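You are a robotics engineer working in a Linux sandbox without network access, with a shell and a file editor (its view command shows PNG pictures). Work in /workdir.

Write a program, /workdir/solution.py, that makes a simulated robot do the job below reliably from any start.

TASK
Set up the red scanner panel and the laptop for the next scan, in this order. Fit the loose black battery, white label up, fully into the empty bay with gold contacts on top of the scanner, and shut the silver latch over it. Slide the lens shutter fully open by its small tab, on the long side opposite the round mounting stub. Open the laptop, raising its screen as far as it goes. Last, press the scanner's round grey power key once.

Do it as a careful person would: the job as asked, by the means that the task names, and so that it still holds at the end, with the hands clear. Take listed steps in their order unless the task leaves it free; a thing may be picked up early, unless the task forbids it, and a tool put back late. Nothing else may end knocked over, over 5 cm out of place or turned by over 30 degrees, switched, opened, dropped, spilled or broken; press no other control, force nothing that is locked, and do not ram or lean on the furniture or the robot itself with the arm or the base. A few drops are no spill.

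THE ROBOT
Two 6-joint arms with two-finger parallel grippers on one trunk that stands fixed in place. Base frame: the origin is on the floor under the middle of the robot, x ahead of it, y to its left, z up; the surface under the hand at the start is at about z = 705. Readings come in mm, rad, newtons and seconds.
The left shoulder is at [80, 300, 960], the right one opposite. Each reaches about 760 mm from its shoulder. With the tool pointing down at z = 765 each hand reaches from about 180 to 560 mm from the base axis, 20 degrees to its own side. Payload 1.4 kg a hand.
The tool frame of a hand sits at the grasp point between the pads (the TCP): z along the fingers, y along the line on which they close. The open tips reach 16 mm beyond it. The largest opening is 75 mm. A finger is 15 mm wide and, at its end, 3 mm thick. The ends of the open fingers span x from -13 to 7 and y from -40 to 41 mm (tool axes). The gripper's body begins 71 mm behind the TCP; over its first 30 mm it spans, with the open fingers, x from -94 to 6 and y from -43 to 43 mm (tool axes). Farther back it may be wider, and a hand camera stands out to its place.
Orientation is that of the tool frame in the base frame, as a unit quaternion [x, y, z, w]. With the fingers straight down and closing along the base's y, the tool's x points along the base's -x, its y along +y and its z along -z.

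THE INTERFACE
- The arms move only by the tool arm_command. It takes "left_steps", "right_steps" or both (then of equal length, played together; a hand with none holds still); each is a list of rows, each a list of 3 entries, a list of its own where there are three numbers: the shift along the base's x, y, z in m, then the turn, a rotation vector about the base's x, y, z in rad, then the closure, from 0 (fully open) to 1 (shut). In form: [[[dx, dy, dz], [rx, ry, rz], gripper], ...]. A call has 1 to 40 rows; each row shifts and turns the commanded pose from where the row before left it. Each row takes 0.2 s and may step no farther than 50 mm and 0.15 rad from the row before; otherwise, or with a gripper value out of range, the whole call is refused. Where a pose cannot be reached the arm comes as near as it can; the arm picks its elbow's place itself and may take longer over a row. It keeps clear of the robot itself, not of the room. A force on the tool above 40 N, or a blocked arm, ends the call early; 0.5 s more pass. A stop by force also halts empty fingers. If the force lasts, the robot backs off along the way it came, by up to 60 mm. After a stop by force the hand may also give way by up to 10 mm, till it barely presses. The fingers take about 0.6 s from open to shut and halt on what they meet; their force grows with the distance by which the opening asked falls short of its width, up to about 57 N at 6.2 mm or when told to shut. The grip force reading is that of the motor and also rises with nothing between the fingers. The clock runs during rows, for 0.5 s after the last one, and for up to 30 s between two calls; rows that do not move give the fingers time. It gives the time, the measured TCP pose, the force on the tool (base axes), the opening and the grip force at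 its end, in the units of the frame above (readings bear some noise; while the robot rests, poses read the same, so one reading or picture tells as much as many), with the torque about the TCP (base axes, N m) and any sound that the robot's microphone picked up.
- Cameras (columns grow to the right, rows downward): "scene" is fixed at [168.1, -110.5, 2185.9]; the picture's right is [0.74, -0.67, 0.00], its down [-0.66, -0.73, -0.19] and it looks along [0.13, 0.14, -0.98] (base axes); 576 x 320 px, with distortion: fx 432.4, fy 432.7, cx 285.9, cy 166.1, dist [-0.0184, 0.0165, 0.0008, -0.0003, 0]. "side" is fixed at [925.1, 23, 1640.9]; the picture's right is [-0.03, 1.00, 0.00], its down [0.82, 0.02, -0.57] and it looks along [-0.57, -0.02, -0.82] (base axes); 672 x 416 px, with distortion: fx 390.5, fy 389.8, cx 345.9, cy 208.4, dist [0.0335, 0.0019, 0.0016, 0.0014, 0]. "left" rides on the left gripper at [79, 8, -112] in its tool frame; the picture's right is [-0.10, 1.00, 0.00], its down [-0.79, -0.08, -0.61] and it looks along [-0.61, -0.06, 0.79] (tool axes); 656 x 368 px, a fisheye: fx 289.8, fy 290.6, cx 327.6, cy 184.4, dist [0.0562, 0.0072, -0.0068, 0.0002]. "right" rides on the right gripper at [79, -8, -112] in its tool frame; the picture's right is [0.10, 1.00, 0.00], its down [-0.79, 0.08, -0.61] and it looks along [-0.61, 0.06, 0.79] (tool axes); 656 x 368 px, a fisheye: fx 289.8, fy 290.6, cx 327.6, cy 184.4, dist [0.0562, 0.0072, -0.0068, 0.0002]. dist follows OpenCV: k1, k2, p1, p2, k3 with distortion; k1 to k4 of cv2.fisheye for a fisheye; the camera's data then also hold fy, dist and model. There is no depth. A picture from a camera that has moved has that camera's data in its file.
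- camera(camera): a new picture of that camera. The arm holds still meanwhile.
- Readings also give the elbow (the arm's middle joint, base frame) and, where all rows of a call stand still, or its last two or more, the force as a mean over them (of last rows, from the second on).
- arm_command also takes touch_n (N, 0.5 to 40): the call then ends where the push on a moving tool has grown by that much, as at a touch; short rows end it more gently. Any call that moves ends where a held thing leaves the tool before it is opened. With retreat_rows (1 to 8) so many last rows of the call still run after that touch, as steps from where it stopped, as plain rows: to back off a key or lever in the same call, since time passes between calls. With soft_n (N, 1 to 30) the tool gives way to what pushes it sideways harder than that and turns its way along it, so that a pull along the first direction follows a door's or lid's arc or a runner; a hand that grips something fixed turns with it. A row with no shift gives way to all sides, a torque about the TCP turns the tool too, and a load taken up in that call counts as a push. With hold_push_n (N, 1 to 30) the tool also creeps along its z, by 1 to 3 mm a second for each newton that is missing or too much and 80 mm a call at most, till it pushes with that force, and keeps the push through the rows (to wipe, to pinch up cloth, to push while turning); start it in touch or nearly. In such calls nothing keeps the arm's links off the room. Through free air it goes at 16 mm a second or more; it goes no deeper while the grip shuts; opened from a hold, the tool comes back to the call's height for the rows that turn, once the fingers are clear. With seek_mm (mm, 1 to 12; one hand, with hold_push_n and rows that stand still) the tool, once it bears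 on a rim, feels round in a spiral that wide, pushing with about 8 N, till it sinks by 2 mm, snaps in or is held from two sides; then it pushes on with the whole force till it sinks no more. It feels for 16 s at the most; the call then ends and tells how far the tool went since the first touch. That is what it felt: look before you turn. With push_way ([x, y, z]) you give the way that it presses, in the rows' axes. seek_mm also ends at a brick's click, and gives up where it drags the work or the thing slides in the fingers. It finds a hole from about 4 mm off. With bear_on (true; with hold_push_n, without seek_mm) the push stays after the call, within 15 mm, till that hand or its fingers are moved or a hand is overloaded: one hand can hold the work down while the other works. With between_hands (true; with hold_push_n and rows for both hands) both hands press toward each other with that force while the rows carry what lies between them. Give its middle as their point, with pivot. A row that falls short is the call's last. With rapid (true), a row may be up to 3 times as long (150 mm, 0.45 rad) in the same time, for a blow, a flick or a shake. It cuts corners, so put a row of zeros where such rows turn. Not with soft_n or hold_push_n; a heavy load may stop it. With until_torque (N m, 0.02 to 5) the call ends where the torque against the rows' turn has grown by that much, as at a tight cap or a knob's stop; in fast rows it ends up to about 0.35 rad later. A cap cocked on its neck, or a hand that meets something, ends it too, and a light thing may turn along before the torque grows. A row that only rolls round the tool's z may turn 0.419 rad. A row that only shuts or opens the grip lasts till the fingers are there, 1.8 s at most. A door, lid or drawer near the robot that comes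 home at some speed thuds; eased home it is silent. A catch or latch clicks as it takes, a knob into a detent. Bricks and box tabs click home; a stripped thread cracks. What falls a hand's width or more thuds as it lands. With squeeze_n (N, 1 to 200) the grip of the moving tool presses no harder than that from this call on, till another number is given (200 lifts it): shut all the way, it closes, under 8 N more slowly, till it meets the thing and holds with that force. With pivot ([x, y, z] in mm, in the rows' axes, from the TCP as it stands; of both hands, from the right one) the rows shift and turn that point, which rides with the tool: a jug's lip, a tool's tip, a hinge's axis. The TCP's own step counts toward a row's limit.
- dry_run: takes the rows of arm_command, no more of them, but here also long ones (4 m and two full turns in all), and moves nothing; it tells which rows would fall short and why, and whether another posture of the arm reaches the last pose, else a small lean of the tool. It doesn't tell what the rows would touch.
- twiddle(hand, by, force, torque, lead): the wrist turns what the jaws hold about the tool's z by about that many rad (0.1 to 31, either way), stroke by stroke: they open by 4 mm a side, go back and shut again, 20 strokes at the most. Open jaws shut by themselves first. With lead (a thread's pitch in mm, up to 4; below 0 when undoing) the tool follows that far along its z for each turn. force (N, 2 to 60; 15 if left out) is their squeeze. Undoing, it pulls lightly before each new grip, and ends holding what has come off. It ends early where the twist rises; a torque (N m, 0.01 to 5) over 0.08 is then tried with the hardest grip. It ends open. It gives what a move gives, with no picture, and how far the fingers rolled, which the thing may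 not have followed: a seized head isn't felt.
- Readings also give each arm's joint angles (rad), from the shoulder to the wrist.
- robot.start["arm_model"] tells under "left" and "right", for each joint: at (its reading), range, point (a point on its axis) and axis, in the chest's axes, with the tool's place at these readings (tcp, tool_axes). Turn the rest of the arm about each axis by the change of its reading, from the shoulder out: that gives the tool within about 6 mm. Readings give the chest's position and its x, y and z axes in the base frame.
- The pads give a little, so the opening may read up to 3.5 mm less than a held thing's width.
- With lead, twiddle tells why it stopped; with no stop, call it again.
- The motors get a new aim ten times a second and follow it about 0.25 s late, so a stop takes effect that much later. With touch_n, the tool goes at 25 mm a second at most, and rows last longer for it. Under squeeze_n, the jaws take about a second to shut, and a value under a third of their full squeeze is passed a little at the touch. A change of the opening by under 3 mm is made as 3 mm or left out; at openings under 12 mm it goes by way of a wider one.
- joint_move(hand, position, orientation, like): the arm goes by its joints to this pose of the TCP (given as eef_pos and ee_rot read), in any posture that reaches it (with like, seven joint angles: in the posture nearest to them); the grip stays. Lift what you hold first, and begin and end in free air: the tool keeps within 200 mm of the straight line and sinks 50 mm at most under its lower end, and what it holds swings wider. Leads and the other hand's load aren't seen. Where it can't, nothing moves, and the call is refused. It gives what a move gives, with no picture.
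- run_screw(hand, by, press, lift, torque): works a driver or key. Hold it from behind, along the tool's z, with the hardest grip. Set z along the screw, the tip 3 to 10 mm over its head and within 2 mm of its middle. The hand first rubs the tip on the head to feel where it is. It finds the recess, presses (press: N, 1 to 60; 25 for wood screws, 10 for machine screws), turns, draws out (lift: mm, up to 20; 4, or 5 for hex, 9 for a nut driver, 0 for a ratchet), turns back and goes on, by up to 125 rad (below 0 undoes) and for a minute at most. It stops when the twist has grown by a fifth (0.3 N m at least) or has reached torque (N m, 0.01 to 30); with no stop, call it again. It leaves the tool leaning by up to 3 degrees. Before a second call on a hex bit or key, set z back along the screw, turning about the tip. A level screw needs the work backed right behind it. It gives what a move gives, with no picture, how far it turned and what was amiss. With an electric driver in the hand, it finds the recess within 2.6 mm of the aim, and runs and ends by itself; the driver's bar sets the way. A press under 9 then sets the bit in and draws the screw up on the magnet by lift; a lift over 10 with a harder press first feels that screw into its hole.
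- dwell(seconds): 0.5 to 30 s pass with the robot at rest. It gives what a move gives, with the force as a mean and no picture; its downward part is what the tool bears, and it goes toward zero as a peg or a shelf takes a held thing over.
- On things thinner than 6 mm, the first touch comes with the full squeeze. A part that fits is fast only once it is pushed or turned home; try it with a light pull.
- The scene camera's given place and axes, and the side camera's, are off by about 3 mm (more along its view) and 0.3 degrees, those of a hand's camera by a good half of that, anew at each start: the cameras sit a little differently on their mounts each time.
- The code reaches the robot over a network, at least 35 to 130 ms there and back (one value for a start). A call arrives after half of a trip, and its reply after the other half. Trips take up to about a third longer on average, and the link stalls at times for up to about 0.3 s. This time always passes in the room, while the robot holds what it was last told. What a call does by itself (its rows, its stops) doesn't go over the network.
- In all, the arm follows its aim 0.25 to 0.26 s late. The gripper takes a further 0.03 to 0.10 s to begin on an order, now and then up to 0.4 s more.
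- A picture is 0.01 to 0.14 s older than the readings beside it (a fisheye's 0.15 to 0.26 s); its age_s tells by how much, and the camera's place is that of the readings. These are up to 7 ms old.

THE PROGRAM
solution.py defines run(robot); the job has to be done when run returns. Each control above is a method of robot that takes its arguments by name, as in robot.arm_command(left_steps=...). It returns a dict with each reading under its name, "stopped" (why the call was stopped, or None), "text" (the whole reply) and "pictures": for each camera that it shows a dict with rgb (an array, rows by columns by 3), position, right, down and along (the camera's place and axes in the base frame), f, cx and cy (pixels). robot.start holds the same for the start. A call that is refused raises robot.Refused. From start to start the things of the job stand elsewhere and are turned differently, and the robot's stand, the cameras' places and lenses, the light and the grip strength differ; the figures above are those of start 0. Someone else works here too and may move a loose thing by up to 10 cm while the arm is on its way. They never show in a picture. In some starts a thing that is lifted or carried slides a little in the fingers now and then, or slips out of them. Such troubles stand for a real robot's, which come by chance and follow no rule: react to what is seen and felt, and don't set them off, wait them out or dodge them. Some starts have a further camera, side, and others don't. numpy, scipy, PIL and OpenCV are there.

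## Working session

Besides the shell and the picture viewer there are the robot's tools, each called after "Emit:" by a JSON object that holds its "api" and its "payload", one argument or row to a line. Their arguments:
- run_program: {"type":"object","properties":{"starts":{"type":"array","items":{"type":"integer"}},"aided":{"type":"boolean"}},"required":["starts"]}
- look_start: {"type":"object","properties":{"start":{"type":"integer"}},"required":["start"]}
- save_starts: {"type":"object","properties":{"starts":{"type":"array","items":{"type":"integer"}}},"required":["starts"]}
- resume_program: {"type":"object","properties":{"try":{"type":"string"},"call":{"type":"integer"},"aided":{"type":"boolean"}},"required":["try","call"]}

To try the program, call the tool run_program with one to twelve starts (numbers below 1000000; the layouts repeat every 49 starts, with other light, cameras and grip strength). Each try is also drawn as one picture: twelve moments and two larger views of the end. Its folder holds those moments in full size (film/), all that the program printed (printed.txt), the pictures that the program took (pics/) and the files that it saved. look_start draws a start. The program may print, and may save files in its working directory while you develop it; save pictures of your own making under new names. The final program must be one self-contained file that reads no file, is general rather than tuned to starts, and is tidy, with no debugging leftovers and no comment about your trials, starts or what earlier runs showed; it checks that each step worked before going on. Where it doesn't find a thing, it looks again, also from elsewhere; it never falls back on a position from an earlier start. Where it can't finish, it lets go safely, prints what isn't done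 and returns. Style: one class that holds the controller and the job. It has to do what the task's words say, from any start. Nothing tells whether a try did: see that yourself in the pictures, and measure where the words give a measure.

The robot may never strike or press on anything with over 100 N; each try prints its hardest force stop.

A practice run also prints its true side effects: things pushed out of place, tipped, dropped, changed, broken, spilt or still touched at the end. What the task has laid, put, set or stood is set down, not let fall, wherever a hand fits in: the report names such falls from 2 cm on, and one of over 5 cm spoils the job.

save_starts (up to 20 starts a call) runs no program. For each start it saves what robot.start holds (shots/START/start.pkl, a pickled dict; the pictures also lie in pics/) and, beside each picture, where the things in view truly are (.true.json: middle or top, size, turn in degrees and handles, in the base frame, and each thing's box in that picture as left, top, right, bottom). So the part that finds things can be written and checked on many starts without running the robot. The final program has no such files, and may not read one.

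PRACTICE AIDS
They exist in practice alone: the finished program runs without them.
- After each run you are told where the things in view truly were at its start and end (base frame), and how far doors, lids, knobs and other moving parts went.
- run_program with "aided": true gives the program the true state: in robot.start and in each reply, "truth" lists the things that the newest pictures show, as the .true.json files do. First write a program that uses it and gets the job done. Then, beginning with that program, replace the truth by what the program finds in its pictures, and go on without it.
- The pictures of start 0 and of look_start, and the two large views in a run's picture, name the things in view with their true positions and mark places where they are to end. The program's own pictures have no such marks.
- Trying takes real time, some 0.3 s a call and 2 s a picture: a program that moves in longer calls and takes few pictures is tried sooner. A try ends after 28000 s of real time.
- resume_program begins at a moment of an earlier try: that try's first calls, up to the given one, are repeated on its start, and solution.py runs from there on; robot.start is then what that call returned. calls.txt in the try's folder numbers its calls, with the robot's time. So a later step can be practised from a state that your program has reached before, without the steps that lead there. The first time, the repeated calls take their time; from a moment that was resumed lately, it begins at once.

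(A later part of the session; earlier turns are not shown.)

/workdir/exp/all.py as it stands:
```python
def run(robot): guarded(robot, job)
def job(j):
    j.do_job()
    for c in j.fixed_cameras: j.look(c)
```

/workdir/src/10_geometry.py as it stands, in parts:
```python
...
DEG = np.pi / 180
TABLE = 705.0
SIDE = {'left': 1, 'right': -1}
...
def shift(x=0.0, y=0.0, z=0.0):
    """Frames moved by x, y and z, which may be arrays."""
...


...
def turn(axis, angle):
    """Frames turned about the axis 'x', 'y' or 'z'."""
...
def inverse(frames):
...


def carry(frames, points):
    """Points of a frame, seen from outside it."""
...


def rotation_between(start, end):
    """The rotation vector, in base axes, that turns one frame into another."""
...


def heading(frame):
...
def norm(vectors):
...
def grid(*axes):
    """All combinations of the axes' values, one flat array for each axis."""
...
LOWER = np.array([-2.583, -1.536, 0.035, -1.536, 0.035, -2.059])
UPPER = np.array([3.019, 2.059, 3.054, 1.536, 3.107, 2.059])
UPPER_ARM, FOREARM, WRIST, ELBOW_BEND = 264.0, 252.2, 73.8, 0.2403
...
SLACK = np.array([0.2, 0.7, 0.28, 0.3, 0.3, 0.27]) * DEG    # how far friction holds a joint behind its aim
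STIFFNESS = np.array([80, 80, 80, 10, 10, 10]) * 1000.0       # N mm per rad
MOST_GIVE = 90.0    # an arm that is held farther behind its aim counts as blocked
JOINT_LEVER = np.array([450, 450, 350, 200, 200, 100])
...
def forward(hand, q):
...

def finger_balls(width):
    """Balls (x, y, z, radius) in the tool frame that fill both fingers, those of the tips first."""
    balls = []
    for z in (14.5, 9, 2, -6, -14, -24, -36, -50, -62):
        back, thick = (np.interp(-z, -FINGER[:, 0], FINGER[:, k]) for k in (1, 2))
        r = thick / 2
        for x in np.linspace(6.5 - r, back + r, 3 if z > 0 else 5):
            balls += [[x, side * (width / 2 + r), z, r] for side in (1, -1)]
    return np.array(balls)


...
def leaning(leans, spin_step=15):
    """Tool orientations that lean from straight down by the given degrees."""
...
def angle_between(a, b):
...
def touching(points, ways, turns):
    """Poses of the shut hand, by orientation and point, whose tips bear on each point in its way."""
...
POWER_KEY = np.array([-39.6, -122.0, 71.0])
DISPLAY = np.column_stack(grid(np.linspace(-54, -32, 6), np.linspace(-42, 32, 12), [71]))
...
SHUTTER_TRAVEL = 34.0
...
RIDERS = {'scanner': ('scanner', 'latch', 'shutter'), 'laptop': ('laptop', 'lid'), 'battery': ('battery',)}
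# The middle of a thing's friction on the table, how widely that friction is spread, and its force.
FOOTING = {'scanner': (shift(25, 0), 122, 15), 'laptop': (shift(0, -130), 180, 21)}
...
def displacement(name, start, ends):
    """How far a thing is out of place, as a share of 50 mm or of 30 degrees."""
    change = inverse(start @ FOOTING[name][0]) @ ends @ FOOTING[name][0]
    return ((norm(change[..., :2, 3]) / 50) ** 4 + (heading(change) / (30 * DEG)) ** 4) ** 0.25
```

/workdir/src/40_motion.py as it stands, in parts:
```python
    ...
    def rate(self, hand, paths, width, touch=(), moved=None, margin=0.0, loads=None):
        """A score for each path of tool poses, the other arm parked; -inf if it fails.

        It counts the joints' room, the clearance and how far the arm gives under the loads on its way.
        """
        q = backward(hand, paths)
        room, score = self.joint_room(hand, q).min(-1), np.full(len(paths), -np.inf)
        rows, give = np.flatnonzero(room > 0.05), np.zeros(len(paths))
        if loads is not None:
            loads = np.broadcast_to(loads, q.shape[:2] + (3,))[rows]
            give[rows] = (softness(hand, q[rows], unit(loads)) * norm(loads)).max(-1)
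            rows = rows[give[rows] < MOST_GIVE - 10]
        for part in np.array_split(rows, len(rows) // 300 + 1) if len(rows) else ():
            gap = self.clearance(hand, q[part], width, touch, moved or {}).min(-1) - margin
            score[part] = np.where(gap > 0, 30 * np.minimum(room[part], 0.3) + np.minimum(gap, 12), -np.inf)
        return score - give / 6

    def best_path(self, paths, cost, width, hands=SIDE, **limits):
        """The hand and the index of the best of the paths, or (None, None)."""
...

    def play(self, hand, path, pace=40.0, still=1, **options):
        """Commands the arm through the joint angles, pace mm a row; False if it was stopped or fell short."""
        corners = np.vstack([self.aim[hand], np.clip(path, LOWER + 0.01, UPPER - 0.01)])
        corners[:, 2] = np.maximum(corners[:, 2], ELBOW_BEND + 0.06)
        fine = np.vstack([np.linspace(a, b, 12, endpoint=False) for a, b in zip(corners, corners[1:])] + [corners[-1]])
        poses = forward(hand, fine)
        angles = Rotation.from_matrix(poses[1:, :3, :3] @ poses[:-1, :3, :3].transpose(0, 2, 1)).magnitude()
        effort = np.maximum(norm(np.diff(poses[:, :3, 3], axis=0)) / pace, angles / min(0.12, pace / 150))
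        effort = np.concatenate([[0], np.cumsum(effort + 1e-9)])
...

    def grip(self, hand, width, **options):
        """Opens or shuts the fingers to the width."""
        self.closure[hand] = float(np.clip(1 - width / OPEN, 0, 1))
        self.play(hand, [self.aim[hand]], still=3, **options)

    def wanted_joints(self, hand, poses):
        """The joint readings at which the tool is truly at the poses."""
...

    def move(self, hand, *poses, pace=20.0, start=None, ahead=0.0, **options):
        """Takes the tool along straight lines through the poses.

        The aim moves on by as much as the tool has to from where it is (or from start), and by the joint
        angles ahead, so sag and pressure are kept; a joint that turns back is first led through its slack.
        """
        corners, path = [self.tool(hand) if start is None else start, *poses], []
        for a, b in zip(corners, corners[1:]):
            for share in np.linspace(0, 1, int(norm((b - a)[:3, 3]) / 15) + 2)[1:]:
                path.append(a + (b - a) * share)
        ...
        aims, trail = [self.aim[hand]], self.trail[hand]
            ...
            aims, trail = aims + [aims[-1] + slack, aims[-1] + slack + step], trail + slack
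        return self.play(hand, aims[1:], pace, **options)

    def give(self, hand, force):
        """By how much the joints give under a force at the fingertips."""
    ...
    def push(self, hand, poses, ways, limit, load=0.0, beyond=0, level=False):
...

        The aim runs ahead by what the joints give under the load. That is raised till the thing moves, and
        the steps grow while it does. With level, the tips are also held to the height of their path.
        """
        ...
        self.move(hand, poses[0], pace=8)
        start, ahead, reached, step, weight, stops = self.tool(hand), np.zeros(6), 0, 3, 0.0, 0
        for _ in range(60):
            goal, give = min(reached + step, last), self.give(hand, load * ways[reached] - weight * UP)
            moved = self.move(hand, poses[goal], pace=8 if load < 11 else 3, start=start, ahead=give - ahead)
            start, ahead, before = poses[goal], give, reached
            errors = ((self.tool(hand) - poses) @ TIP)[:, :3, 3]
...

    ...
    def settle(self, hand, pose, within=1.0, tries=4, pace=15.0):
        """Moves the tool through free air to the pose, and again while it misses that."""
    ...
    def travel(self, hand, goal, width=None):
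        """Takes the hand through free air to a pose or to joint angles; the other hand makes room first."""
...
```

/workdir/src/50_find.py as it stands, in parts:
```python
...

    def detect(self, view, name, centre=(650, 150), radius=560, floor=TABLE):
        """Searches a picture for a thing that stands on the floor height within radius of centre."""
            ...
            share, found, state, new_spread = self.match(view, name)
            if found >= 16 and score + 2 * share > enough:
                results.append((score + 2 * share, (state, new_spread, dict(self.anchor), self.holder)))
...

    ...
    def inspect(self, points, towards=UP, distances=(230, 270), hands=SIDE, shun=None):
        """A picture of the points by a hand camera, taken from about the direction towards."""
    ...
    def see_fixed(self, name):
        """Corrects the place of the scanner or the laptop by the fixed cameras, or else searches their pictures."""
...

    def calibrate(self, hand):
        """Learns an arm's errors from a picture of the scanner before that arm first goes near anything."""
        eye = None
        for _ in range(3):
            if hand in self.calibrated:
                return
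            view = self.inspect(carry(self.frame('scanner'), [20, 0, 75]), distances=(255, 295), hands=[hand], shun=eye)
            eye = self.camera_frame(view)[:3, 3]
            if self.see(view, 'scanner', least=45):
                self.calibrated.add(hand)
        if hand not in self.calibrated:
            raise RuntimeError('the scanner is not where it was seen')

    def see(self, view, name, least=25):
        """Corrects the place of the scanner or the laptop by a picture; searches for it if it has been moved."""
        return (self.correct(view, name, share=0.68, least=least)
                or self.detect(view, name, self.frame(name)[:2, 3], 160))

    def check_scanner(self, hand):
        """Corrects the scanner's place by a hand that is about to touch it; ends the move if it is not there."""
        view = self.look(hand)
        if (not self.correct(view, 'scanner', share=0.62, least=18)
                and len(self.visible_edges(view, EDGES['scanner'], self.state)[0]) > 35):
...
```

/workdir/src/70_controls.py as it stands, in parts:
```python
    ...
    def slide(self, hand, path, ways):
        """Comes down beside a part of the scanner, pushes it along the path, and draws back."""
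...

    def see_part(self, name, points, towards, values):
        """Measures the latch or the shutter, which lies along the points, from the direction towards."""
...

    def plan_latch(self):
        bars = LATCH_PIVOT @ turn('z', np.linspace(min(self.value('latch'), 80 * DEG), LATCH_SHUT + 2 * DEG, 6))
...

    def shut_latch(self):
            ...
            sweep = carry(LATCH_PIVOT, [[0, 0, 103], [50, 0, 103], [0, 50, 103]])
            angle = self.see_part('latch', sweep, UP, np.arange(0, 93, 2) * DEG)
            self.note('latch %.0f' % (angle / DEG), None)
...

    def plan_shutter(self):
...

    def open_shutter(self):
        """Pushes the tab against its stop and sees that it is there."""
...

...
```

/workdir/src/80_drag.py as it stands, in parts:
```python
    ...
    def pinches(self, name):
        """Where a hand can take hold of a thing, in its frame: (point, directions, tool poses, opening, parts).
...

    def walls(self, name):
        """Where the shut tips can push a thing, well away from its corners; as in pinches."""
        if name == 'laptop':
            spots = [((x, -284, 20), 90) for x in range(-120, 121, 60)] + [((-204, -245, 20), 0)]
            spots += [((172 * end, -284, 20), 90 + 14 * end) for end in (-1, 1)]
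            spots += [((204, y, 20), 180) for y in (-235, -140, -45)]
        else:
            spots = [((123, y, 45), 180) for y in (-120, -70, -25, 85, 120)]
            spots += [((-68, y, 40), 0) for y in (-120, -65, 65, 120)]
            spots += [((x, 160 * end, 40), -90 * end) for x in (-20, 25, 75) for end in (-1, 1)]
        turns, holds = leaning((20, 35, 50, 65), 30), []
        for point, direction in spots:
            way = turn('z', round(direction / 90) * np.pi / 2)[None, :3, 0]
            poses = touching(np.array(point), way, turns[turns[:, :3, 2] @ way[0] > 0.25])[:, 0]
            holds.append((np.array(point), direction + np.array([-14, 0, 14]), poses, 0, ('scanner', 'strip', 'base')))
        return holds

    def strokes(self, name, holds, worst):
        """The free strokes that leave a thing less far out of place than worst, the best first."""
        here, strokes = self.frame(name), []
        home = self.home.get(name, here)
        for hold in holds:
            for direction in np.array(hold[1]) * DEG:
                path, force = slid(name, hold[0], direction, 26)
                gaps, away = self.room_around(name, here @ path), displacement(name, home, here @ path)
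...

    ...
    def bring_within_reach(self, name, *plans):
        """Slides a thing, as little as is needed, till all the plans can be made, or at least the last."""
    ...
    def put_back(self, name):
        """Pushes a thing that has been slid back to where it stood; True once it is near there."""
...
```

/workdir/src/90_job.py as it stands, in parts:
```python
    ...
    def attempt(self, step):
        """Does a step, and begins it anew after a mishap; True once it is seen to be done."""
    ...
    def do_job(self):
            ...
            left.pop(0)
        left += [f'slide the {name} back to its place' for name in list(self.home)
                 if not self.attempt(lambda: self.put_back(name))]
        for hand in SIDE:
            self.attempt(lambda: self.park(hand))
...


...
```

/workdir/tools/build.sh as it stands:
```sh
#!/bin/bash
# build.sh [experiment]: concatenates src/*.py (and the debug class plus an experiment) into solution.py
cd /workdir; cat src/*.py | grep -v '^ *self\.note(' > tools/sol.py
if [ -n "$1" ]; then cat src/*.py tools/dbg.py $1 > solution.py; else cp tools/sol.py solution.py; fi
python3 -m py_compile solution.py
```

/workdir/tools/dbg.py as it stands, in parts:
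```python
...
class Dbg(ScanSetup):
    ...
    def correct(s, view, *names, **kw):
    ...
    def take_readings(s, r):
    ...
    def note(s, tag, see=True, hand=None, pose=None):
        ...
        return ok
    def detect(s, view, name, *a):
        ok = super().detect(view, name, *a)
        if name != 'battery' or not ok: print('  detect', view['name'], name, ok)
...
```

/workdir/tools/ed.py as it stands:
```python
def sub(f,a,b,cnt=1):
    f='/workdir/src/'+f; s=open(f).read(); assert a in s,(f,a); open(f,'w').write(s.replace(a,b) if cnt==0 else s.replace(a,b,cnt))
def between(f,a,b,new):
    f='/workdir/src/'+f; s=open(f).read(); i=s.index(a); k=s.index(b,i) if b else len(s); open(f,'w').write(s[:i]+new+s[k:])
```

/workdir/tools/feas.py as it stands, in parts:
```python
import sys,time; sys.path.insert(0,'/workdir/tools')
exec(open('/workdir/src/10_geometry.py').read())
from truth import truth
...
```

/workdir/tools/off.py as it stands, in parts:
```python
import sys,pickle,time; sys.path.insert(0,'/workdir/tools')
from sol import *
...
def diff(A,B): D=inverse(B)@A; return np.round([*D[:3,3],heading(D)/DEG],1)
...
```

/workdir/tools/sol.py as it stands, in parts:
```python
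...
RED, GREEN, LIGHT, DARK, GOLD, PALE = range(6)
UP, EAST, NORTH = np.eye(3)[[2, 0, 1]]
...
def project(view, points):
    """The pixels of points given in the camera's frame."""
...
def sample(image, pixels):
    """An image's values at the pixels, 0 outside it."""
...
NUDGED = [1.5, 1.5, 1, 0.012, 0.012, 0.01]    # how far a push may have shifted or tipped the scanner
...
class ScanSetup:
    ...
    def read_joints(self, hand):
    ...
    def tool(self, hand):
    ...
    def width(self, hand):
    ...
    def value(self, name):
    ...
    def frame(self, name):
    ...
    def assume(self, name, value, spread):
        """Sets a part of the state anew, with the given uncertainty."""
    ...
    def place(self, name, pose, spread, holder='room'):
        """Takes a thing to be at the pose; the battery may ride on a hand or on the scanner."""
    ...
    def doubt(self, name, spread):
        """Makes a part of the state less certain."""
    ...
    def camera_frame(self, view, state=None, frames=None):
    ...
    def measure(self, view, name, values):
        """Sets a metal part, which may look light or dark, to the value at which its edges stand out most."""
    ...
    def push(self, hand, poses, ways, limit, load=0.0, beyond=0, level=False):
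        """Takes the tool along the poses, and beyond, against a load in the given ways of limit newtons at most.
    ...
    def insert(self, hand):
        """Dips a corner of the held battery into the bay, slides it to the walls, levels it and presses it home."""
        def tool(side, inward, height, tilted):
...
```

View /workdir/v/a.png

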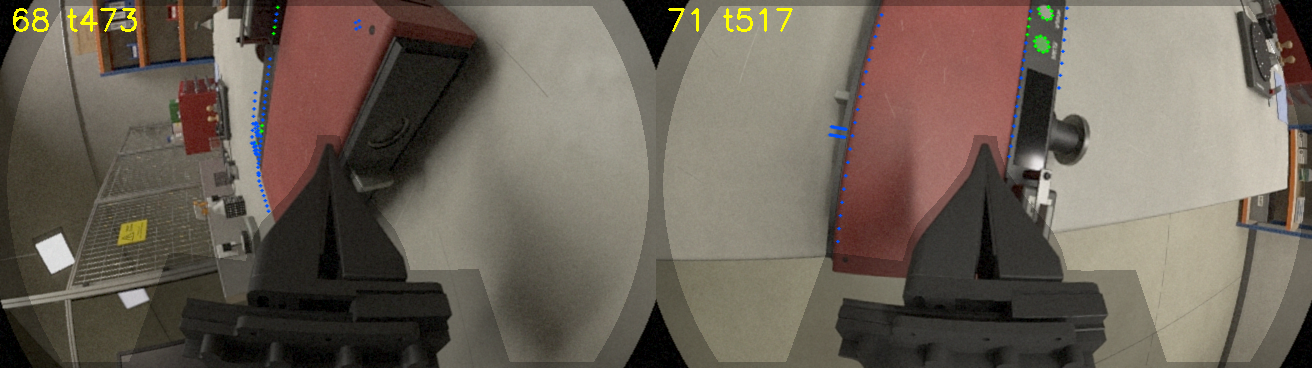

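```bash
cd /workdir; cat > /tmp/e.py <<'E'
import sys; sys.path.insert(0,'/workdir/tools')
from ed import *
# ---- motion
between('40_motion.py',"    def play(self","    def grip(self",'''    def play(self, hand, path, pace=40.0, still=1, then=None, rows_a_call=40, **options):
        """Commands the arm through the joint angles, pace mm a row, and then quickly to the angles then.

        False if it was stopped or fell short.
        """
        q = spaced(hand, np.vstack([self.aim[hand], path]), pace)
        q = np.vstack([q] + [q[-1]] * still + ([] if then is None else [spaced(hand, np.array([q[-1], then]), 45)[1:]]))
        poses = forward(hand, q)
        rows = [[((b - a)[:3, 3] / 1000).tolist(), rotation_between(a, b).tolist(), self.closure[hand]]
                for a, b in zip(poses, poses[1:])]
        for first in range(0, len(rows), rows_a_call):
            self.take_readings(self.robot.arm_command(**{hand + '_steps': rows[first:first + rows_a_call]}, **options))
            for aim in q[first + 1:first + 1 + rows_a_call]:
                self.trail[hand] = np.clip(self.trail[hand] + aim - self.aim[hand], -SLACK, SLACK)
                self.aim[hand] = aim
            short = self.readings['stopped'] or 'out of reach' in self.readings['text']
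            if short:
                self.aim[hand], self.trail[hand] = self.read_joints(hand), np.zeros(6)
            if self.holder == hand and self.width(hand) < 25:
                self.place('battery', self.frame('battery'), [30] * 3 + [0.5] * 3)
                self.battery_known = False
                raise RuntimeError('the battery slipped out of the fingers')
            if short:
                return False
        return True

''')
between('40_motion.py',"    def move(self","        corners, path = [self.tool",'''    def aims(self, hand, poses, start=None, ahead=0.0):
        """The aims that take the tool along straight lines through the poses.

        The aim moves on by as much as the tool has to from where it is (or from start), and by the joint
        angles ahead, so sag and pressure are kept; a joint that turns back is first led through its slack.
        """
''')
sub('40_motion.py',"""        return self.play(hand, aims[1:], pace, **options)
""","""        return aims[1:]

    def move(self, hand, *poses, pace=20.0, **options):
        return self.play(hand, self.aims(hand, poses), pace, **options)
""")
sub('40_motion.py',"""        start, ahead, reached, step, weight, stops = self.tool(hand), np.zeros(6), 0, 3, 0.0, 0
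""","""        start, ahead, reached, step, weight, stops, stuck = self.tool(hand), np.zeros(6), 0, 3, 0.0, 0, True
""")
sub('40_motion.py',"""            moved = self.move(hand, poses[goal], pace=8 if load < 11 else 3, start=start, ahead=give - ahead)
""","""            moved = self.play(hand, self.aims(hand, [poses[goal]], start, give - ahead), 8 if load < 11 or stuck else 3,
                              still=int(not stuck), rows_a_call=2 if stuck else 40)
""")
sub('40_motion.py',"""the steps grow while it does. With level, the tips are also held to the height of their path.""",
"""the steps grow while it does; while it sticks, the calls are short. With level, the tips are also held
        to the height of their path.""")
sub('40_motion.py',"give[rows] < MOST_GIVE - 10]","give[rows] < MOST_GIVE - 30]")
sub('10_geometry.py',"MOST_GIVE = 90.0    # an arm that is held farther behind its aim counts as blocked","MOST_GIVE = 110.0    # how far the aim may run ahead of a tool that pushes")
sub('10_geometry.py',"def finger_balls(width):",'''def spaced(hand, corners, pace):
    """Joint angles along the corners, so far apart that the tool steps by pace mm at most."""
    corners = np.vstack([corners[0], np.clip(corners[1:], LOWER + 0.01, UPPER - 0.01)])
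    corners[:, 2] = np.maximum(corners[:, 2], ELBOW_BEND + 0.06)
    fine = np.vstack([np.linspace(a, b, 12, endpoint=False) for a, b in zip(corners, corners[1:])] + [corners[-1]])
    poses = forward(hand, fine)
    angles = Rotation.from_matrix(poses[1:, :3, :3] @ poses[:-1, :3, :3].transpose(0, 2, 1)).magnitude()
    effort = np.maximum(norm(np.diff(poses[:, :3, 3], axis=0)) / pace, angles / min(0.12, pace / 150))
    effort = np.concatenate([[0], np.cumsum(effort + 1e-9)])
    return interp1d(effort, fine, axis=0)(np.linspace(0, effort[-1], int(np.ceil(effort[-1])) + 1))


def finger_balls(width):''')
# ---- displacement about the middle
sub('10_geometry.py',"""    change = inverse(start @ FOOTING[name][0]) @ ends @ FOOTING[name][0]
""","""    change = inverse(start @ MIDDLE[name]) @ ends @ MIDDLE[name]
""")
sub('10_geometry.py',"# The middle of a thing's friction","MIDDLE = {'scanner': shift(0, 0), 'laptop': shift(-30, -138)}\n# The middle of a thing's friction")
# ---- walls
between('80_drag.py',"    def walls(self","    def strokes(self",'''    def walls(self, name):
        """Where the shut tips can push a thing, well away from its corners; as in pinches.

        The shutter's plate is pushed only in ways that keep it against its stop.
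        """
        any_way = (-14, 0, 14)
        if name == 'laptop':
            spots = [((x, -284, 20), 90, any_way) for x in range(-120, 121, 60)] + [((-204, -245, 20), 0, any_way)]
            spots += [((172 * end, -284, 20), 90, np.add(any_way, 14 * end)) for end in (-1, 1)]
            spots += [((204, y, 20), 180, any_way) for y in (-235, -140, -45)]
        else:
            is_open = self.value('shutter') > SHUTTER_TRAVEL / 2
            spots = [((123, y, 45), 180, any_way) for y in (-120, -70) + (-25,) * is_open]
            spots += [((123, y, 45), 180, [-14 if is_open else 14]) for y in (85, 120)]
            spots += [((-68, y, 40), 0, any_way) for y in (-120, -65, 65, 120)] + [((-121, 0, 38), 0, range(-21, 22, 7))]
            spots += [((x, 160 * end, 40), -90 * end, any_way) for x in (-20, 25, 75) for end in (-1, 1)]
        turns, holds = leaning((20, 35, 50, 65), 30), []
        for point, inward, slants in spots:
            way = turn('z', inward * DEG)[None, :3, 0]
            poses = touching(np.array(point), way, turns[turns[:, :3, 2] @ way[0] > 0.25])[:, 0]
            holds.append((np.array(point), np.add(inward, slants), poses, 0, ('scanner', 'strip', 'stub', 'base')))
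        return holds

''')
# ---- seeing
sub('50_find.py',"def detect(self, view, name, centre=(650, 150), radius=560, floor=TABLE):","def detect(self, view, name, centre=(650, 150), radius=560, floor=TABLE, least=16):")
sub('50_find.py',"if found >= 16 and","if found >= least and")
between('50_find.py',"    def calibrate(self","    def check_scanner",'''    def calibrate(self, hand):
        """Learns an arm's errors from a picture of the scanner before that arm first goes near anything."""
        if hand not in self.calibrated:
            corners = np.column_stack(grid((-45, 110), (-130, 0, 130), [75]))
            next(self.scanner_views(corners, distances=(255, 295), hands=[hand], least=35))
            self.calibrated.add(hand)

    def scanner_views(self, points, towards=UP, distances=(190, 230), hands=SIDE, least=20):
        """Pictures of points of the scanner, each from a new place, that have corrected the scanner's place."""
        eye = None
        for _ in range(4):
            scanner = self.frame('scanner')
            view = self.inspect(carry(scanner, points), scanner[:3, :3] @ towards, distances, hands, eye)
            eye = self.camera_frame(view)[:3, 3]
            if (self.correct(view, 'scanner', share=0.68, least=least)
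                    or self.detect(view, 'scanner', scanner[:2, 3], 160, least=45)):
                yield view
            else:
                self.see_fixed('scanner')
        raise RuntimeError('the scanner is not where it was seen')

''')
between('70_controls.py',"    def see_part(self","    def plan_latch",'')
sub('70_controls.py',"angle = self.see_part('latch', sweep, UP, np.arange(0, 93, 2) * DEG)","angle = self.measure(next(self.scanner_views(sweep)), 'latch', np.arange(0, 93, 2) * DEG)")
between('70_controls.py',"    def open_shutter(self",None,'''    def shutter_is_open(self):
        view = next(self.scanner_views([[141, 10, 53], [141, 46, 53]], EAST + UP))
        way = self.measure(view, 'shutter', np.arange(0, 37, 0.5))
        self.note('shutter %.1f' % way, None)
        return way > SHUTTER_TRAVEL - 2

    def open_shutter(self):
        """Pushes the tab against its stop and sees that it is there."""
        for _ in range(3):
            self.bring_within_reach('scanner', self.plan_key, self.plan_shutter)
            self.slide(*self.plan_shutter())
            self.assume('shutter', SHUTTER_TRAVEL, 2)
            if self.shutter_is_open():
                return True
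        return False

    def plan_key(self):
        """The hand and its pose, in the scanner's frame, with the shut tips on the power key."""
        scanner = self.frame('scanner')
        turns = turn('z', -heading(scanner)) @ leaning((0, 8, 16, 28, 40, 50))
        poses = touching(POWER_KEY, -UP[None], turns)
        paths = scanner @ shift(z=np.array([45, 0])) @ poses
        hand, index = self.best_path(paths, 15 * angle_between(turns[:, :3, 2], -UP), 0,
                                     touch=('strip', 'scanner'), margin=2)
        return hand and (hand, poses[index, 0])

    def display_lit(self):
        """Whether the scanner's display, which is black while it is off, shines blue; a second view confirms a no."""
        for _, view in zip(range(2), self.scanner_views(DISPLAY[::7])):
            pixels = project(view, carry(inverse(self.camera_frame(view)) @ self.frame('scanner'), DISPLAY))
            blue = -sample(view['planes'][GOLD], pixels)[sample(view['free'], pixels) > 0.9]
            self.note('display %d %s' % (len(blue), np.round(np.percentile(np.r_[blue, 0], (25, 50, 75)), 2)), None)
            if (blue > 0.045).sum() > 0.6 * max(len(blue), 30):
                return True
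        return False

    def press_power_key(self):
        """Presses the key; a further try is made only while the display is seen to stay dark."""
        for _ in range(3):
            if self.key_touched and self.display_lit():
                return True
            self.bring_within_reach('scanner', self.plan_key)
            self.press(*self.plan_key())
        return self.display_lit()

    def press(self, hand, pose):
        """Taps the key, harder each time till it clicks; it is let go in the same call, as a long press switches off."""
        self.calibrate(hand)
        self.travel(hand, self.frame('scanner') @ shift(z=45) @ pose, 0)
        self.check_scanner(hand)
        self.settle(hand, self.frame('scanner') @ shift(z=22) @ pose, 1.5, 3)
        self.heard = ''
        for force in (3, 6, 9):
            self.check_scanner(hand)
            down = self.frame('scanner') @ shift(z=-2) @ pose
            self.settle(hand, shift(z=10) @ down, 1.5, 3)
            self.note('key', False, hand, down)
            aims, self.key_touched = self.aims(hand, [down]), True
            rise = np.diff(self.wanted_joints(hand, shift(z=np.array([0, 40])) @ down), axis=0)[0]
            self.play(hand, aims + [aims[-1] + self.give(hand, -force * UP)], 8, still=0, then=aims[-1] + rise)
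            self.note('key', False, hand, down)
            self.doubt('scanner', NUDGED)
            if 'click' in self.heard:
                break
        self.move(hand, shift(z=50) @ down)
''')
sub('90_job.py',"""        left += [f'slide the {name} back to its place' for name in list(self.home)
                 if not self.attempt(lambda: self.put_back(name))]
""","""        recheck = 'scanner' in self.home and 'open the shutter' not in left
        left += [f'slide the {name} back to its place' for name in list(self.home)
                 if not self.attempt(lambda: self.put_back(name))]
        if recheck and not self.attempt(lambda: self.shutter_is_open() or self.open_shutter()):
            left.append('open the shutter')
""")
E
python3 /tmp/e.py; grep -n "self.see(\|see_part\|start=\|ahead=" src/*.py; sed -i 's/def detect(s, view, name, \*a):/def detect(s, view, name, *a, **kw):/; s/ok = super().detect(view, name, \*a)/ok = super().detect(view, name, *a, **kw)/' tools/dbg.py; tools/allplans 3 8 17 18 27 29 34 36 47 10 14 19 24 39 | cut -c1-230
```

```text
src/40_motion.py:142:    def aims(self, hand, poses, start=None, ahead=0.0):
 ~~~~~~~~~~^^^^^^
 ~~~~~~~~~~^^^^^^
 ~~~~~~~^~~~~~~~~
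 ~~~~~~~^~~~~~~~~
 ~^^^^
 ~^^^^
 ~~~~^^^^^^^^^^^^^^^^^^^^^^^^^^^^
 ~~~~^^^^^^^^^^^^^^^^^^^^^^^^^^^^
 choices = [(self.pinches(name), plans, np.inf, spare) for spare in (3, 2, 1)] + [(self.walls(name), plans, 2)]
 choices = [(self.pinches(name), plans, np.inf, spare) for spare in (3, 2, 1)] + [(self.walls(name), plans, 2)]
 if f(*a) is False and len(a)==1: j.log+=' STUCK'
 if f(*a) is False and len(a)==1: j.log+=' STUCK'
 o+=step(j,'bay',B,'scanner',*plans)
 o+=step(j,'bay',B,'scanner',*plans)
 spots = [((123, y, 45), 180, any_way) for y in (-120, -70) + (-25,) * is_open]
 spots = [((123, y, 45), 180, any_way) for y in (-120, -70) + (-25,) * is_open]
 File "/workdir/tools/plans.py", line 18, in step
 File "/workdir/tools/plans.py", line 18, in step
 File "/workdir/tools/plans.py", line 32, in <module>
 File "/workdir/tools/plans.py", line 32, in <module>
 File "/workdir/tools/sol.py", line 1613, in walls
 File "/workdir/tools/sol.py", line 1613, in walls
 File "/workdir/tools/sol.py", line 1709, in bring_within_reach
 File "/workdir/tools/sol.py", line 1709, in bring_within_reach
Traceback (most recent call last):
Traceback (most recent call last):
TypeError: can't multiply sequence by non-int of type 'numpy.bool'
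TypeError: can't multiply sequence by non-int of type 'numpy.bool'
 3 l20
 8 r0
```

```bash
cd /workdir; python3 - <<'E'
import sys; sys.path.insert(0,'/workdir/tools')
from ed import *
sub('80_drag.py',"for y in (-120, -70) + (-25,) * is_open]","for y in (-120, -70, -25) if is_open or y < -50]")
E
tools/allplans 3 8 17 18 27 29 34 36 47 10 14 19 24 39 | cut -c1-230
```

```text
 3 l20
 8 r0
10 r-10>stop l10 | lid l[-180 -219]@-90>[ 4 -40 13]=0.9 | back l[-172 -284]@62>[17 0 7]=0.4
14 l-20>stop l20
17 far[1 1 0] r-10>stop | bay l[126 11]@-50>[ 28 -46 -18]=1.0(8s) r30 | back l[123 -25]@166>[ -6 -25 -18]=0.6
18 far[1 1 0] r40>stop | bay r[126 11]@-30>[ 105 -119 -37]=3.0(22s) l40>stop r-10 | back l[123 -25]@166>[ 17 -9 -38]=1.3 r[123 120]@166>[-16 18 -14]=0.6
19 l-30>stop l0
24 l-30
27 far[1 0 0] r40>stop | bay r[-105 0]@168>[-200 87 -23]=4.4(14s) r10 | back r[-121 0]@-14>[-6 7 6]=0.2
29 far[0 1 0] r-30>stop | bay l[126 11]@-20>[ 92 -51 -18]=2.1 r10>stop r30 | back l[123 -25]@166>[ 16 -3 -18]=0.6
34 far[1 1 0] r-10>stop | bay r[126 11]@-30>[ 90 -90 -30]=2.4(27s) r0 | back r[123 -25]@166>[ 4 -7 -30]=1.0 r[123 120]@166>[-21 11 -14]=0.6
36 r-30
39 l-30
47 far[0 1 0] r40>stop | bay r[126 11]@-20>[118 -74 -24]=2.7 r0>stop r-30 | back r[123 85]@166>[ 17 -45 20]=1.2 l[ -20 -160]@104>[-2 -8 7]=0.3
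```

```bash
cd /workdir; tools/build.sh exp/all.py
```

```text
(no output)
```

Emit:
{"api": "run_program", "payload": {
  "starts": [125,145,115,127,132,134]
}}

```text
start 125: the program ran to its end; ended at 685 s after 545 calls; force stops 0; side effects: none; picture: runs/028_start125/film.png
truly, at the start (base frame, mm): red scanner panel middle [668.0, -145.0, 755.0], turned 12.0 degrees; battery latch middle [646.0, -96.0, 811.0], turned to 90.0 degrees (shut 0.0, open 90.0); lens shutter middle [794.0, -133.0, 742.0], slid to 0.0 (shut 0.0, open 34.0); laptop lid middle [510.0, 287.0, 815.0], turned to 30.0 degrees (shut 0.0, open 110.0); scanner power key middle [654.0, -272.0, 775.0], slid to -0.0 (shut 0.0, open 2.0); laptop space key middle [454.0, 248.0, 738.0], slid to -0.0 (shut 0.0, open 2.0); laptop middle [482.0, 264.0, 725.0], turned 3.0 degrees; battery pack middle [450.0, -150.0, 720.0], turned 0.0 degrees; laptop enter key middle [590.0, 292.0, 738.0], slid to -0.0 (shut 0.0, open 2.0); scanner scan key middle [646.0, -233.0, 775.0], slid to -0.0 (shut 0.0, open 2.0); keyboard middle [507.0, 588.0, 798.0], turned 0.0 degrees; keyboard enter key middle [581.0, 575.0, 807.0], slid to -0.0 (shut 0.0, open 2.0); laptop cord middle [219.0, 166.0, 540.0]; computer mouse middle [751.0, 563.0, 802.0], turned 8.0 degrees
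truly, at the end (base frame, mm): red scanner panel middle [660.0, -114.0, 755.0], turned 14.0 degrees; battery latch middle [597.0, -42.0, 811.0], turned to -0.0 degrees (shut 0.0, open 90.0); lens shutter middle [778.0, -65.0, 742.0], slid to 32.3 (shut 0.0, open 34.0); laptop lid middle [510.0, 293.0, 824.0], turned to 34.9 degrees (shut 0.0, open 110.0); scanner power key middle [652.0, -242.0, 775.0], slid to -0.0 (shut 0.0, open 2.0); keyboard middle [507.0, 588.0, 798.0], turned 0.0 degrees; monitor middle [561.0, 769.0, 1022.0], turned -10.0 degrees; keyboard enter key middle [581.0, 575.0, 807.0], slid to -0.0 (shut 0.0, open 2.0)
truly, parts that move: battery latch turns from 0 (shut) to 90 (open) degrees: 90 at the start, -0 to 90 on the way, -0 at the end; lens shutter slides from 0 (shut) to 34 (open) mm: 0 at the start, 0 to 34 on the way, 32.3 at the end; laptop lid turns from 0 (shut) to 110 (open) degrees: 30 at the start, 30 to 34.9 on the way, 34.9 at the end; scanner power key slides from 0 (shut) to 2 (open) mm: -0 at the start, -0 to -0 on the way, -0 at the end; laptop space key slides from 0 (shut) to 2 (open) mm: -0 at the start, -0 to -0 on the way, -0 at the end; laptop enter key slides from 0 (shut) to 2 (open) mm: -0 at the start, -0 to -0 on the way, -0 at the end; scanner scan key slides from 0 (shut) to 2 (open) mm: -0 at the start, -0 to -0 on the way, -0 at the end; keyboard enter key slides from 0 (shut) to 2 (open) mm: -0 at the start, -0 to -0 on the way, -0 at the end

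start 145: the program ran to its end; ended at 487 s after 357 calls; force stops 1, the hardest at 40 N; side effects: none; picture: runs/028_start145/film.png
truly, at the start (base frame, mm): red scanner panel middle [727.0, -144.0, 755.0], turned -179.0 degrees; battery latch middle [740.0, -197.0, 811.0], turned to 90.0 degrees (shut 0.0, open 90.0); lens shutter middle [602.0, -133.0, 742.0], slid to 0.0 (shut 0.0, open 34.0); laptop lid middle [510.0, 287.0, 815.0], turned to 30.0 degrees (shut 0.0, open 110.0); scanner power key middle [765.0, -22.0, 775.0], slid to -0.0 (shut 0.0, open 2.0); laptop space key middle [454.0, 248.0, 738.0], slid to -0.0 (shut 0.0, open 2.0); laptop middle [482.0, 264.0, 725.0], turned 3.0 degrees; battery pack middle [450.0, -150.0, 720.0], turned 0.0 degrees; laptop enter key middle [590.0, 292.0, 738.0], slid to -0.0 (shut 0.0, open 2.0); keyboard middle [507.0, 588.0, 798.0], turned 0.0 degrees; laptop power key middle [684.0, 384.0, 738.0], slid to -0.0 (shut 0.0, open 2.0); keyboard enter key middle [581.0, 575.0, 807.0], slid to -0.0 (shut 0.0, open 2.0); laptop cord middle [219.0, 166.0, 540.0]; computer mouse middle [751.0, 563.0, 802.0], turned 8.0 degrees
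truly, at the end (base frame, mm): red scanner panel middle [724.0, -119.0, 755.0], turned -171.0 degrees; battery latch middle [781.0, -196.0, 811.0], turned to 0.0 degrees (shut 0.0, open 90.0); lens shutter middle [603.0, -158.0, 742.0], slid to 34.0 (shut 0.0, open 34.0); laptop lid middle [501.0, 492.0, 848.0], turned to 130.0 degrees (shut 0.0, open 110.0); scanner power key middle [745.0, 8.0, 775.0], slid to -0.0 (shut 0.0, open 2.0); laptop escape key middle [334.0, 338.0, 738.0], slid to -0.0 (shut 0.0, open 2.0); keyboard middle [507.0, 588.0, 798.0], turned 0.0 degrees; monitor middle [561.0, 769.0, 1022.0], turned -10.0 degrees
truly, parts that move: battery latch turns from 0 (shut) to 90 (open) degrees: 90 at the start, -0 to 90 on the way, 0 at the end; lens shutter slides from 0 (shut) to 34 (open) mm: 0 at the start, 0 to 34 on the way, 34 at the end; laptop lid turns from 0 (shut) to 110 (open) degrees: 30 at the start, 30 to 130 on the way, 130 at the end; scanner power key slides from 0 (shut) to 2 (open) mm: -0 at the start, -0 to -0 on the way, -0 at the end; laptop space key slides from 0 (shut) to 2 (open) mm: -0 at the start, -0 to -0 on the way, -0 at the end; laptop enter key slides from 0 (shut) to 2 (open) mm: -0 at the start, -0 to -0 on the way, -0 at the end; laptop power key slides from 0 (shut) to 2 (open) mm: -0 at the start, -0 to -0 on the way, -0 at the end; keyboard enter key slides from 0 (shut) to 2 (open) mm: -0 at the start, -0 to -0 on the way, -0 at the end

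start 115: the program ran to its end; ended at 543 s after 474 calls; force stops 1, the hardest at 40 N; side effects: none; picture: runs/028_start115/film.png
truly, at the start (base frame, mm): red scanner panel middle [613.0, -125.0, 755.0], turned 178.0 degrees; battery latch middle [624.0, -178.0, 811.0], turned to 90.0 degrees (shut 0.0, open 90.0); lens shutter middle [488.0, -108.0, 742.0], slid to 0.0 (shut 0.0, open 34.0); laptop lid middle [410.0, 287.0, 815.0], turned to 30.0 degrees (shut 0.0, open 110.0); scanner power key middle [657.0, -4.0, 775.0], slid to -0.0 (shut 0.0, open 2.0); laptop space key middle [354.0, 248.0, 738.0], slid to -0.0 (shut 0.0, open 2.0); laptop middle [382.0, 264.0, 725.0], turned 3.0 degrees; laptop enter key middle [490.0, 292.0, 738.0], slid to -0.0 (shut 0.0, open 2.0); battery pack middle [350.0, -150.0, 720.0], turned 0.0 degrees; laptop power key middle [584.0, 384.0, 738.0], slid to -0.0 (shut 0.0, open 2.0); keyboard enter key middle [481.0, 575.0, 807.0], slid to -0.0 (shut 0.0, open 2.0); keyboard middle [407.0, 588.0, 798.0], turned 0.0 degrees; computer mouse middle [651.0, 563.0, 802.0], turned 8.0 degrees; scanner scan key middle [656.0, -44.0, 775.0], slid to -0.0 (shut 0.0, open 2.0); monitor middle [461.0, 769.0, 1022.0], turned -10.0 degrees
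truly, at the end (base frame, mm): red scanner panel middle [623.0, -103.0, 755.0], turned 172.0 degrees; battery latch middle [655.0, -193.0, 811.0], turned to 0.0 degrees (shut 0.0, open 90.0); lens shutter middle [496.0, -105.0, 742.0], slid to 34.0 (shut 0.0, open 34.0); laptop lid middle [410.0, 288.0, 817.0], turned to 31.4 degrees (shut 0.0, open 110.0); scanner power key middle [680.0, 12.0, 775.0], slid to -0.0 (shut 0.0, open 2.0); keyboard middle [407.0, 588.0, 798.0], turned 0.0 degrees; monitor middle [461.0, 769.0, 1022.0], turned -10.0 degrees; keyboard enter key middle [481.0, 575.0, 807.0], slid to -0.0 (shut 0.0, open 2.0); laptop space key middle [354.0, 248.0, 738.0], slid to -0.0 (shut 0.0, open 2.0); laptop middle [381.0, 264.0, 725.0], turned 3.0 degrees; video cord middle [292.0, 816.0, 790.0]
truly, parts that move: battery latch turns from 0 (shut) to 90 (open) degrees: 90 at the start, -0 to 90 on the way, 0 at the end; lens shutter slides from 0 (shut) to 34 (open) mm: 0 at the start, 0 to 34 on the way, 34 at the end; laptop lid turns from 0 (shut) to 110 (open) degrees: 30 at the start, 29.9 to 31.4 on the way, 31.4 at the end; scanner power key slides from 0 (shut) to 2 (open) mm: -0 at the start, -0 to -0 on the way, -0 at the end; laptop space key slides from 0 (shut) to 2 (open) mm: -0 at the start, -0 to -0 on the way, -0 at the end; laptop enter key slides from 0 (shut) to 2 (open) mm: -0 at the start, -0 to -0 on the way, -0 at the end; laptop power key slides from 0 (shut) to 2 (open) mm: -0 at the start, -0 to -0 on the way, -0 at the end; keyboard enter key slides from 0 (shut) to 2 (open) mm: -0 at the start, -0 to -0 on the way, -0 at the end

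start 127: the program ran to its end; ended at 399 s after 307 calls; force stops 0; side effects: none; picture: runs/028_start127/film.png
truly, at the start (base frame, mm): red scanner panel middle [701.0, -149.0, 755.0], turned 164.0 degrees; battery latch middle [699.0, -203.0, 811.0], turned to 90.0 degrees (shut 0.0, open 90.0); lens shutter middle [584.0, -102.0, 742.0], slid to 0.0 (shut 0.0, open 34.0); laptop lid middle [510.0, 287.0, 815.0], turned to 30.0 degrees (shut 0.0, open 110.0); scanner power key middle [773.0, -42.0, 775.0], slid to -0.0 (shut 0.0, open 2.0); laptop space key middle [454.0, 248.0, 738.0], slid to -0.0 (shut 0.0, open 2.0); laptop middle [482.0, 264.0, 725.0], turned 3.0 degrees; battery pack middle [450.0, -150.0, 720.0], turned 0.0 degrees; laptop enter key middle [590.0, 292.0, 738.0], slid to -0.0 (shut 0.0, open 2.0); keyboard middle [507.0, 588.0, 798.0], turned 0.0 degrees; laptop power key middle [684.0, 384.0, 738.0], slid to -0.0 (shut 0.0, open 2.0); keyboard enter key middle [581.0, 575.0, 807.0], slid to -0.0 (shut 0.0, open 2.0); laptop cord middle [219.0, 166.0, 540.0]; scanner scan key middle [762.0, -81.0, 775.0], slid to -0.0 (shut 0.0, open 2.0); computer mouse middle [751.0, 563.0, 802.0], turned 8.0 degrees
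truly, at the end (base frame, mm): red scanner panel middle [699.0, -123.0, 755.0], turned 171.0 degrees; battery latch middle [729.0, -214.0, 811.0], turned to 0.0 degrees (shut 0.0, open 90.0); lens shutter middle [571.0, -123.0, 742.0], slid to 34.0 (shut 0.0, open 34.0); laptop lid middle [501.0, 492.0, 848.0], turned to 130.0 degrees (shut 0.0, open 110.0); scanner power key middle [758.0, -9.0, 775.0], slid to -0.0 (shut 0.0, open 2.0); laptop escape key middle [334.0, 338.0, 738.0], slid to -0.0 (shut 0.0, open 2.0); keyboard middle [507.0, 588.0, 798.0], turned 0.0 degrees; monitor middle [561.0, 769.0, 1022.0], turned -10.0 degrees
truly, parts that move: battery latch turns from 0 (shut) to 90 (open) degrees: 90 at the start, -0 to 90 on the way, 0 at the end; lens shutter slides from 0 (shut) to 34 (open) mm: 0 at the start, 0 to 34 on the way, 34 at the end; laptop lid turns from 0 (shut) to 110 (open) degrees: 30 at the start, 30 to 130 on the way, 130 at the end; scanner power key slides from 0 (shut) to 2 (open) mm: -0 at the start, -0 to -0 on the way, -0 at the end; laptop space key slides from 0 (shut) to 2 (open) mm: -0 at the start, -0 to -0 on the way, -0 at the end; laptop enter key slides from 0 (shut) to 2 (open) mm: -0 at the start, -0 to -0 on the way, -0 at the end; laptop power key slides from 0 (shut) to 2 (open) mm: -0 at the start, -0 to -0 on the way, -0 at the end; keyboard enter key slides from 0 (shut) to 2 (open) mm: -0 at the start, -0 to -0 on the way, -0 at the end

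start 132: the program ran to its end; ended at 455 s after 311 calls; force stops 2, the hardest at 40 N; side effects: none; picture: runs/028_start132/film.png
truly, at the start (base frame, mm): red scanner panel middle [608.0, -133.0, 755.0], turned -135.0 degrees; battery latch middle [654.0, -162.0, 811.0], turned to 90.0 degrees (shut 0.0, open 90.0); lens shutter middle [510.0, -213.0, 742.0], slid to 0.0 (shut 0.0, open 34.0); laptop lid middle [410.0, 287.0, 815.0], turned to 30.0 degrees (shut 0.0, open 110.0); scanner power key middle [550.0, -19.0, 775.0], slid to -0.0 (shut 0.0, open 2.0); laptop space key middle [354.0, 248.0, 738.0], slid to -0.0 (shut 0.0, open 2.0); laptop middle [382.0, 264.0, 725.0], turned 3.0 degrees; laptop enter key middle [490.0, 292.0, 738.0], slid to -0.0 (shut 0.0, open 2.0); laptop escape key middle [234.0, 338.0, 738.0], slid to -0.0 (shut 0.0, open 2.0); battery pack middle [350.0, -150.0, 720.0], turned 0.0 degrees; laptop power key middle [584.0, 384.0, 738.0], slid to -0.0 (shut 0.0, open 2.0); keyboard enter key middle [481.0, 575.0, 807.0], slid to -0.0 (shut 0.0, open 2.0); keyboard middle [407.0, 588.0, 798.0], turned 0.0 degrees; scanner scan key middle [578.0, -47.0, 775.0], slid to -0.0 (shut 0.0, open 2.0); computer mouse middle [651.0, 563.0, 802.0], turned 8.0 degrees; monitor middle [461.0, 769.0, 1022.0], turned -10.0 degrees
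truly, at the end (base frame, mm): red scanner panel middle [611.0, -131.0, 755.0], turned -137.0 degrees; battery latch middle [702.0, -162.0, 811.0], turned to 0.0 degrees (shut 0.0, open 90.0); lens shutter middle [534.0, -233.0, 742.0], slid to 34.0 (shut 0.0, open 34.0); laptop lid middle [401.0, 492.0, 848.0], turned to 130.0 degrees (shut 0.0, open 110.0); scanner power key middle [556.0, -15.0, 775.0], slid to -0.0 (shut 0.0, open 2.0); keyboard middle [407.0, 588.0, 798.0], turned 0.0 degrees; monitor middle [461.0, 769.0, 1022.0], turned -10.0 degrees; laptop escape key middle [234.0, 338.0, 738.0], slid to -0.0 (shut 0.0, open 2.0); laptop space key middle [354.0, 248.0, 738.0], slid to -0.0 (shut 0.0, open 2.0); laptop middle [381.0, 264.0, 725.0], turned 3.0 degrees
truly, parts that move: battery latch turns from 0 (shut) to 90 (open) degrees: 90 at the start, -0 to 90 on the way, 0 at the end; lens shutter slides from 0 (shut) to 34 (open) mm: 0 at the start, 0 to 34 on the way, 34 at the end; laptop lid turns from 0 (shut) to 110 (open) degrees: 30 at the start, 29.9 to 130 on the way, 130 at the end; scanner power key slides from 0 (shut) to 2 (open) mm: -0 at the start, -0 to -0 on the way, -0 at the end; laptop space key slides from 0 (shut) to 2 (open) mm: -0 at the start, -0 to -0 on the way, -0 at the end; laptop enter key slides from 0 (shut) to 2 (open) mm: -0 at the start, -0 to -0 on the way, -0 at the end; laptop escape key slides from 0 (shut) to 2 (open) mm: -0 at the start, -0 to -0 on the way, -0 at the end; laptop power key slides from 0 (shut) to 2 (open) mm: -0 at the start, -0 to -0 on the way, -0 at the end

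start 134: the program ran to its end; ended at 265 s after 207 calls; force stops 0; side effects: none; picture: runs/028_start134/film.png
truly, at the start (base frame, mm): red scanner panel middle [603.0, -156.0, 755.0], turned 162.0 degrees; battery latch middle [598.0, -210.0, 811.0], turned to 90.0 degrees (shut 0.0, open 90.0); lens shutter middle [488.0, -105.0, 742.0], slid to 0.0 (shut 0.0, open 34.0); laptop lid middle [410.0, 287.0, 815.0], turned to 30.0 degrees (shut 0.0, open 110.0); scanner power key middle [678.0, -52.0, 775.0], slid to -0.0 (shut 0.0, open 2.0); laptop space key middle [354.0, 248.0, 738.0], slid to -0.0 (shut 0.0, open 2.0); laptop middle [382.0, 264.0, 725.0], turned 3.0 degrees; laptop enter key middle [490.0, 292.0, 738.0], slid to -0.0 (shut 0.0, open 2.0); battery pack middle [350.0, -150.0, 720.0], turned 0.0 degrees; laptop power key middle [584.0, 384.0, 738.0], slid to -0.0 (shut 0.0, open 2.0); keyboard enter key middle [481.0, 575.0, 807.0], slid to -0.0 (shut 0.0, open 2.0); keyboard middle [407.0, 588.0, 798.0], turned 0.0 degrees; scanner scan key middle [666.0, -90.0, 775.0], slid to -0.0 (shut 0.0, open 2.0); computer mouse middle [651.0, 563.0, 802.0], turned 8.0 degrees; monitor middle [461.0, 769.0, 1022.0], turned -10.0 degrees
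truly, at the end (base frame, mm): red scanner panel middle [604.0, -158.0, 754.0], turned 162.0 degrees; battery latch middle [622.0, -254.0, 807.0], turned to 0.0 degrees (shut 0.0, open 90.0); lens shutter middle [478.0, -138.0, 745.0], slid to 34.0 (shut 0.0, open 34.0); laptop lid middle [401.0, 492.0, 848.0], turned to 129.9 degrees (shut 0.0, open 110.0); scanner power key middle [680.0, -55.0, 776.0], slid to -0.0 (shut 0.0, open 2.0); monitor middle [461.0, 769.0, 1022.0], turned -10.0 degrees; keyboard middle [407.0, 588.0, 798.0], turned 0.0 degrees; laptop escape key middle [234.0, 338.0, 738.0], slid to -0.0 (shut 0.0, open 2.0); laptop space key middle [354.0, 248.0, 738.0], slid to -0.0 (shut 0.0, open 2.0); video cord middle [292.0, 816.0, 790.0]; laptop middle [381.0, 264.0, 725.0], turned 3.0 degrees
truly, parts that move: battery latch turns from 0 (shut) to 90 (open) degrees: 90 at the start, -0 to 90 on the way, 0 at the end; lens shutter slides from 0 (shut) to 34 (open) mm: 0 at the start, 0 to 34 on the way, 34 at the end; laptop lid turns from 0 (shut) to 110 (open) degrees: 30 at the start, 30 to 130 on the way, 129.9 at the end; scanner power key slides from 0 (shut) to 2 (open) mm: -0 at the start, -0 to -0 on the way, -0 at the end; laptop space key slides from 0 (shut) to 2 (open) mm: -0 at the start, -0 to -0 on the way, -0 at the end; laptop enter key slides from 0 (shut) to 2 (open) mm: -0 at the start, -0 to -0 on the way, -0 at the end; laptop power key slides from 0 (shut) to 2 (open) mm: -0 at the start, -0 to -0 on the way, -0 at the end; keyboard enter key slides from 0 (shut) to 2 (open) mm: -0 at the start, -0 to -0 on the way, -0 at the end
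```

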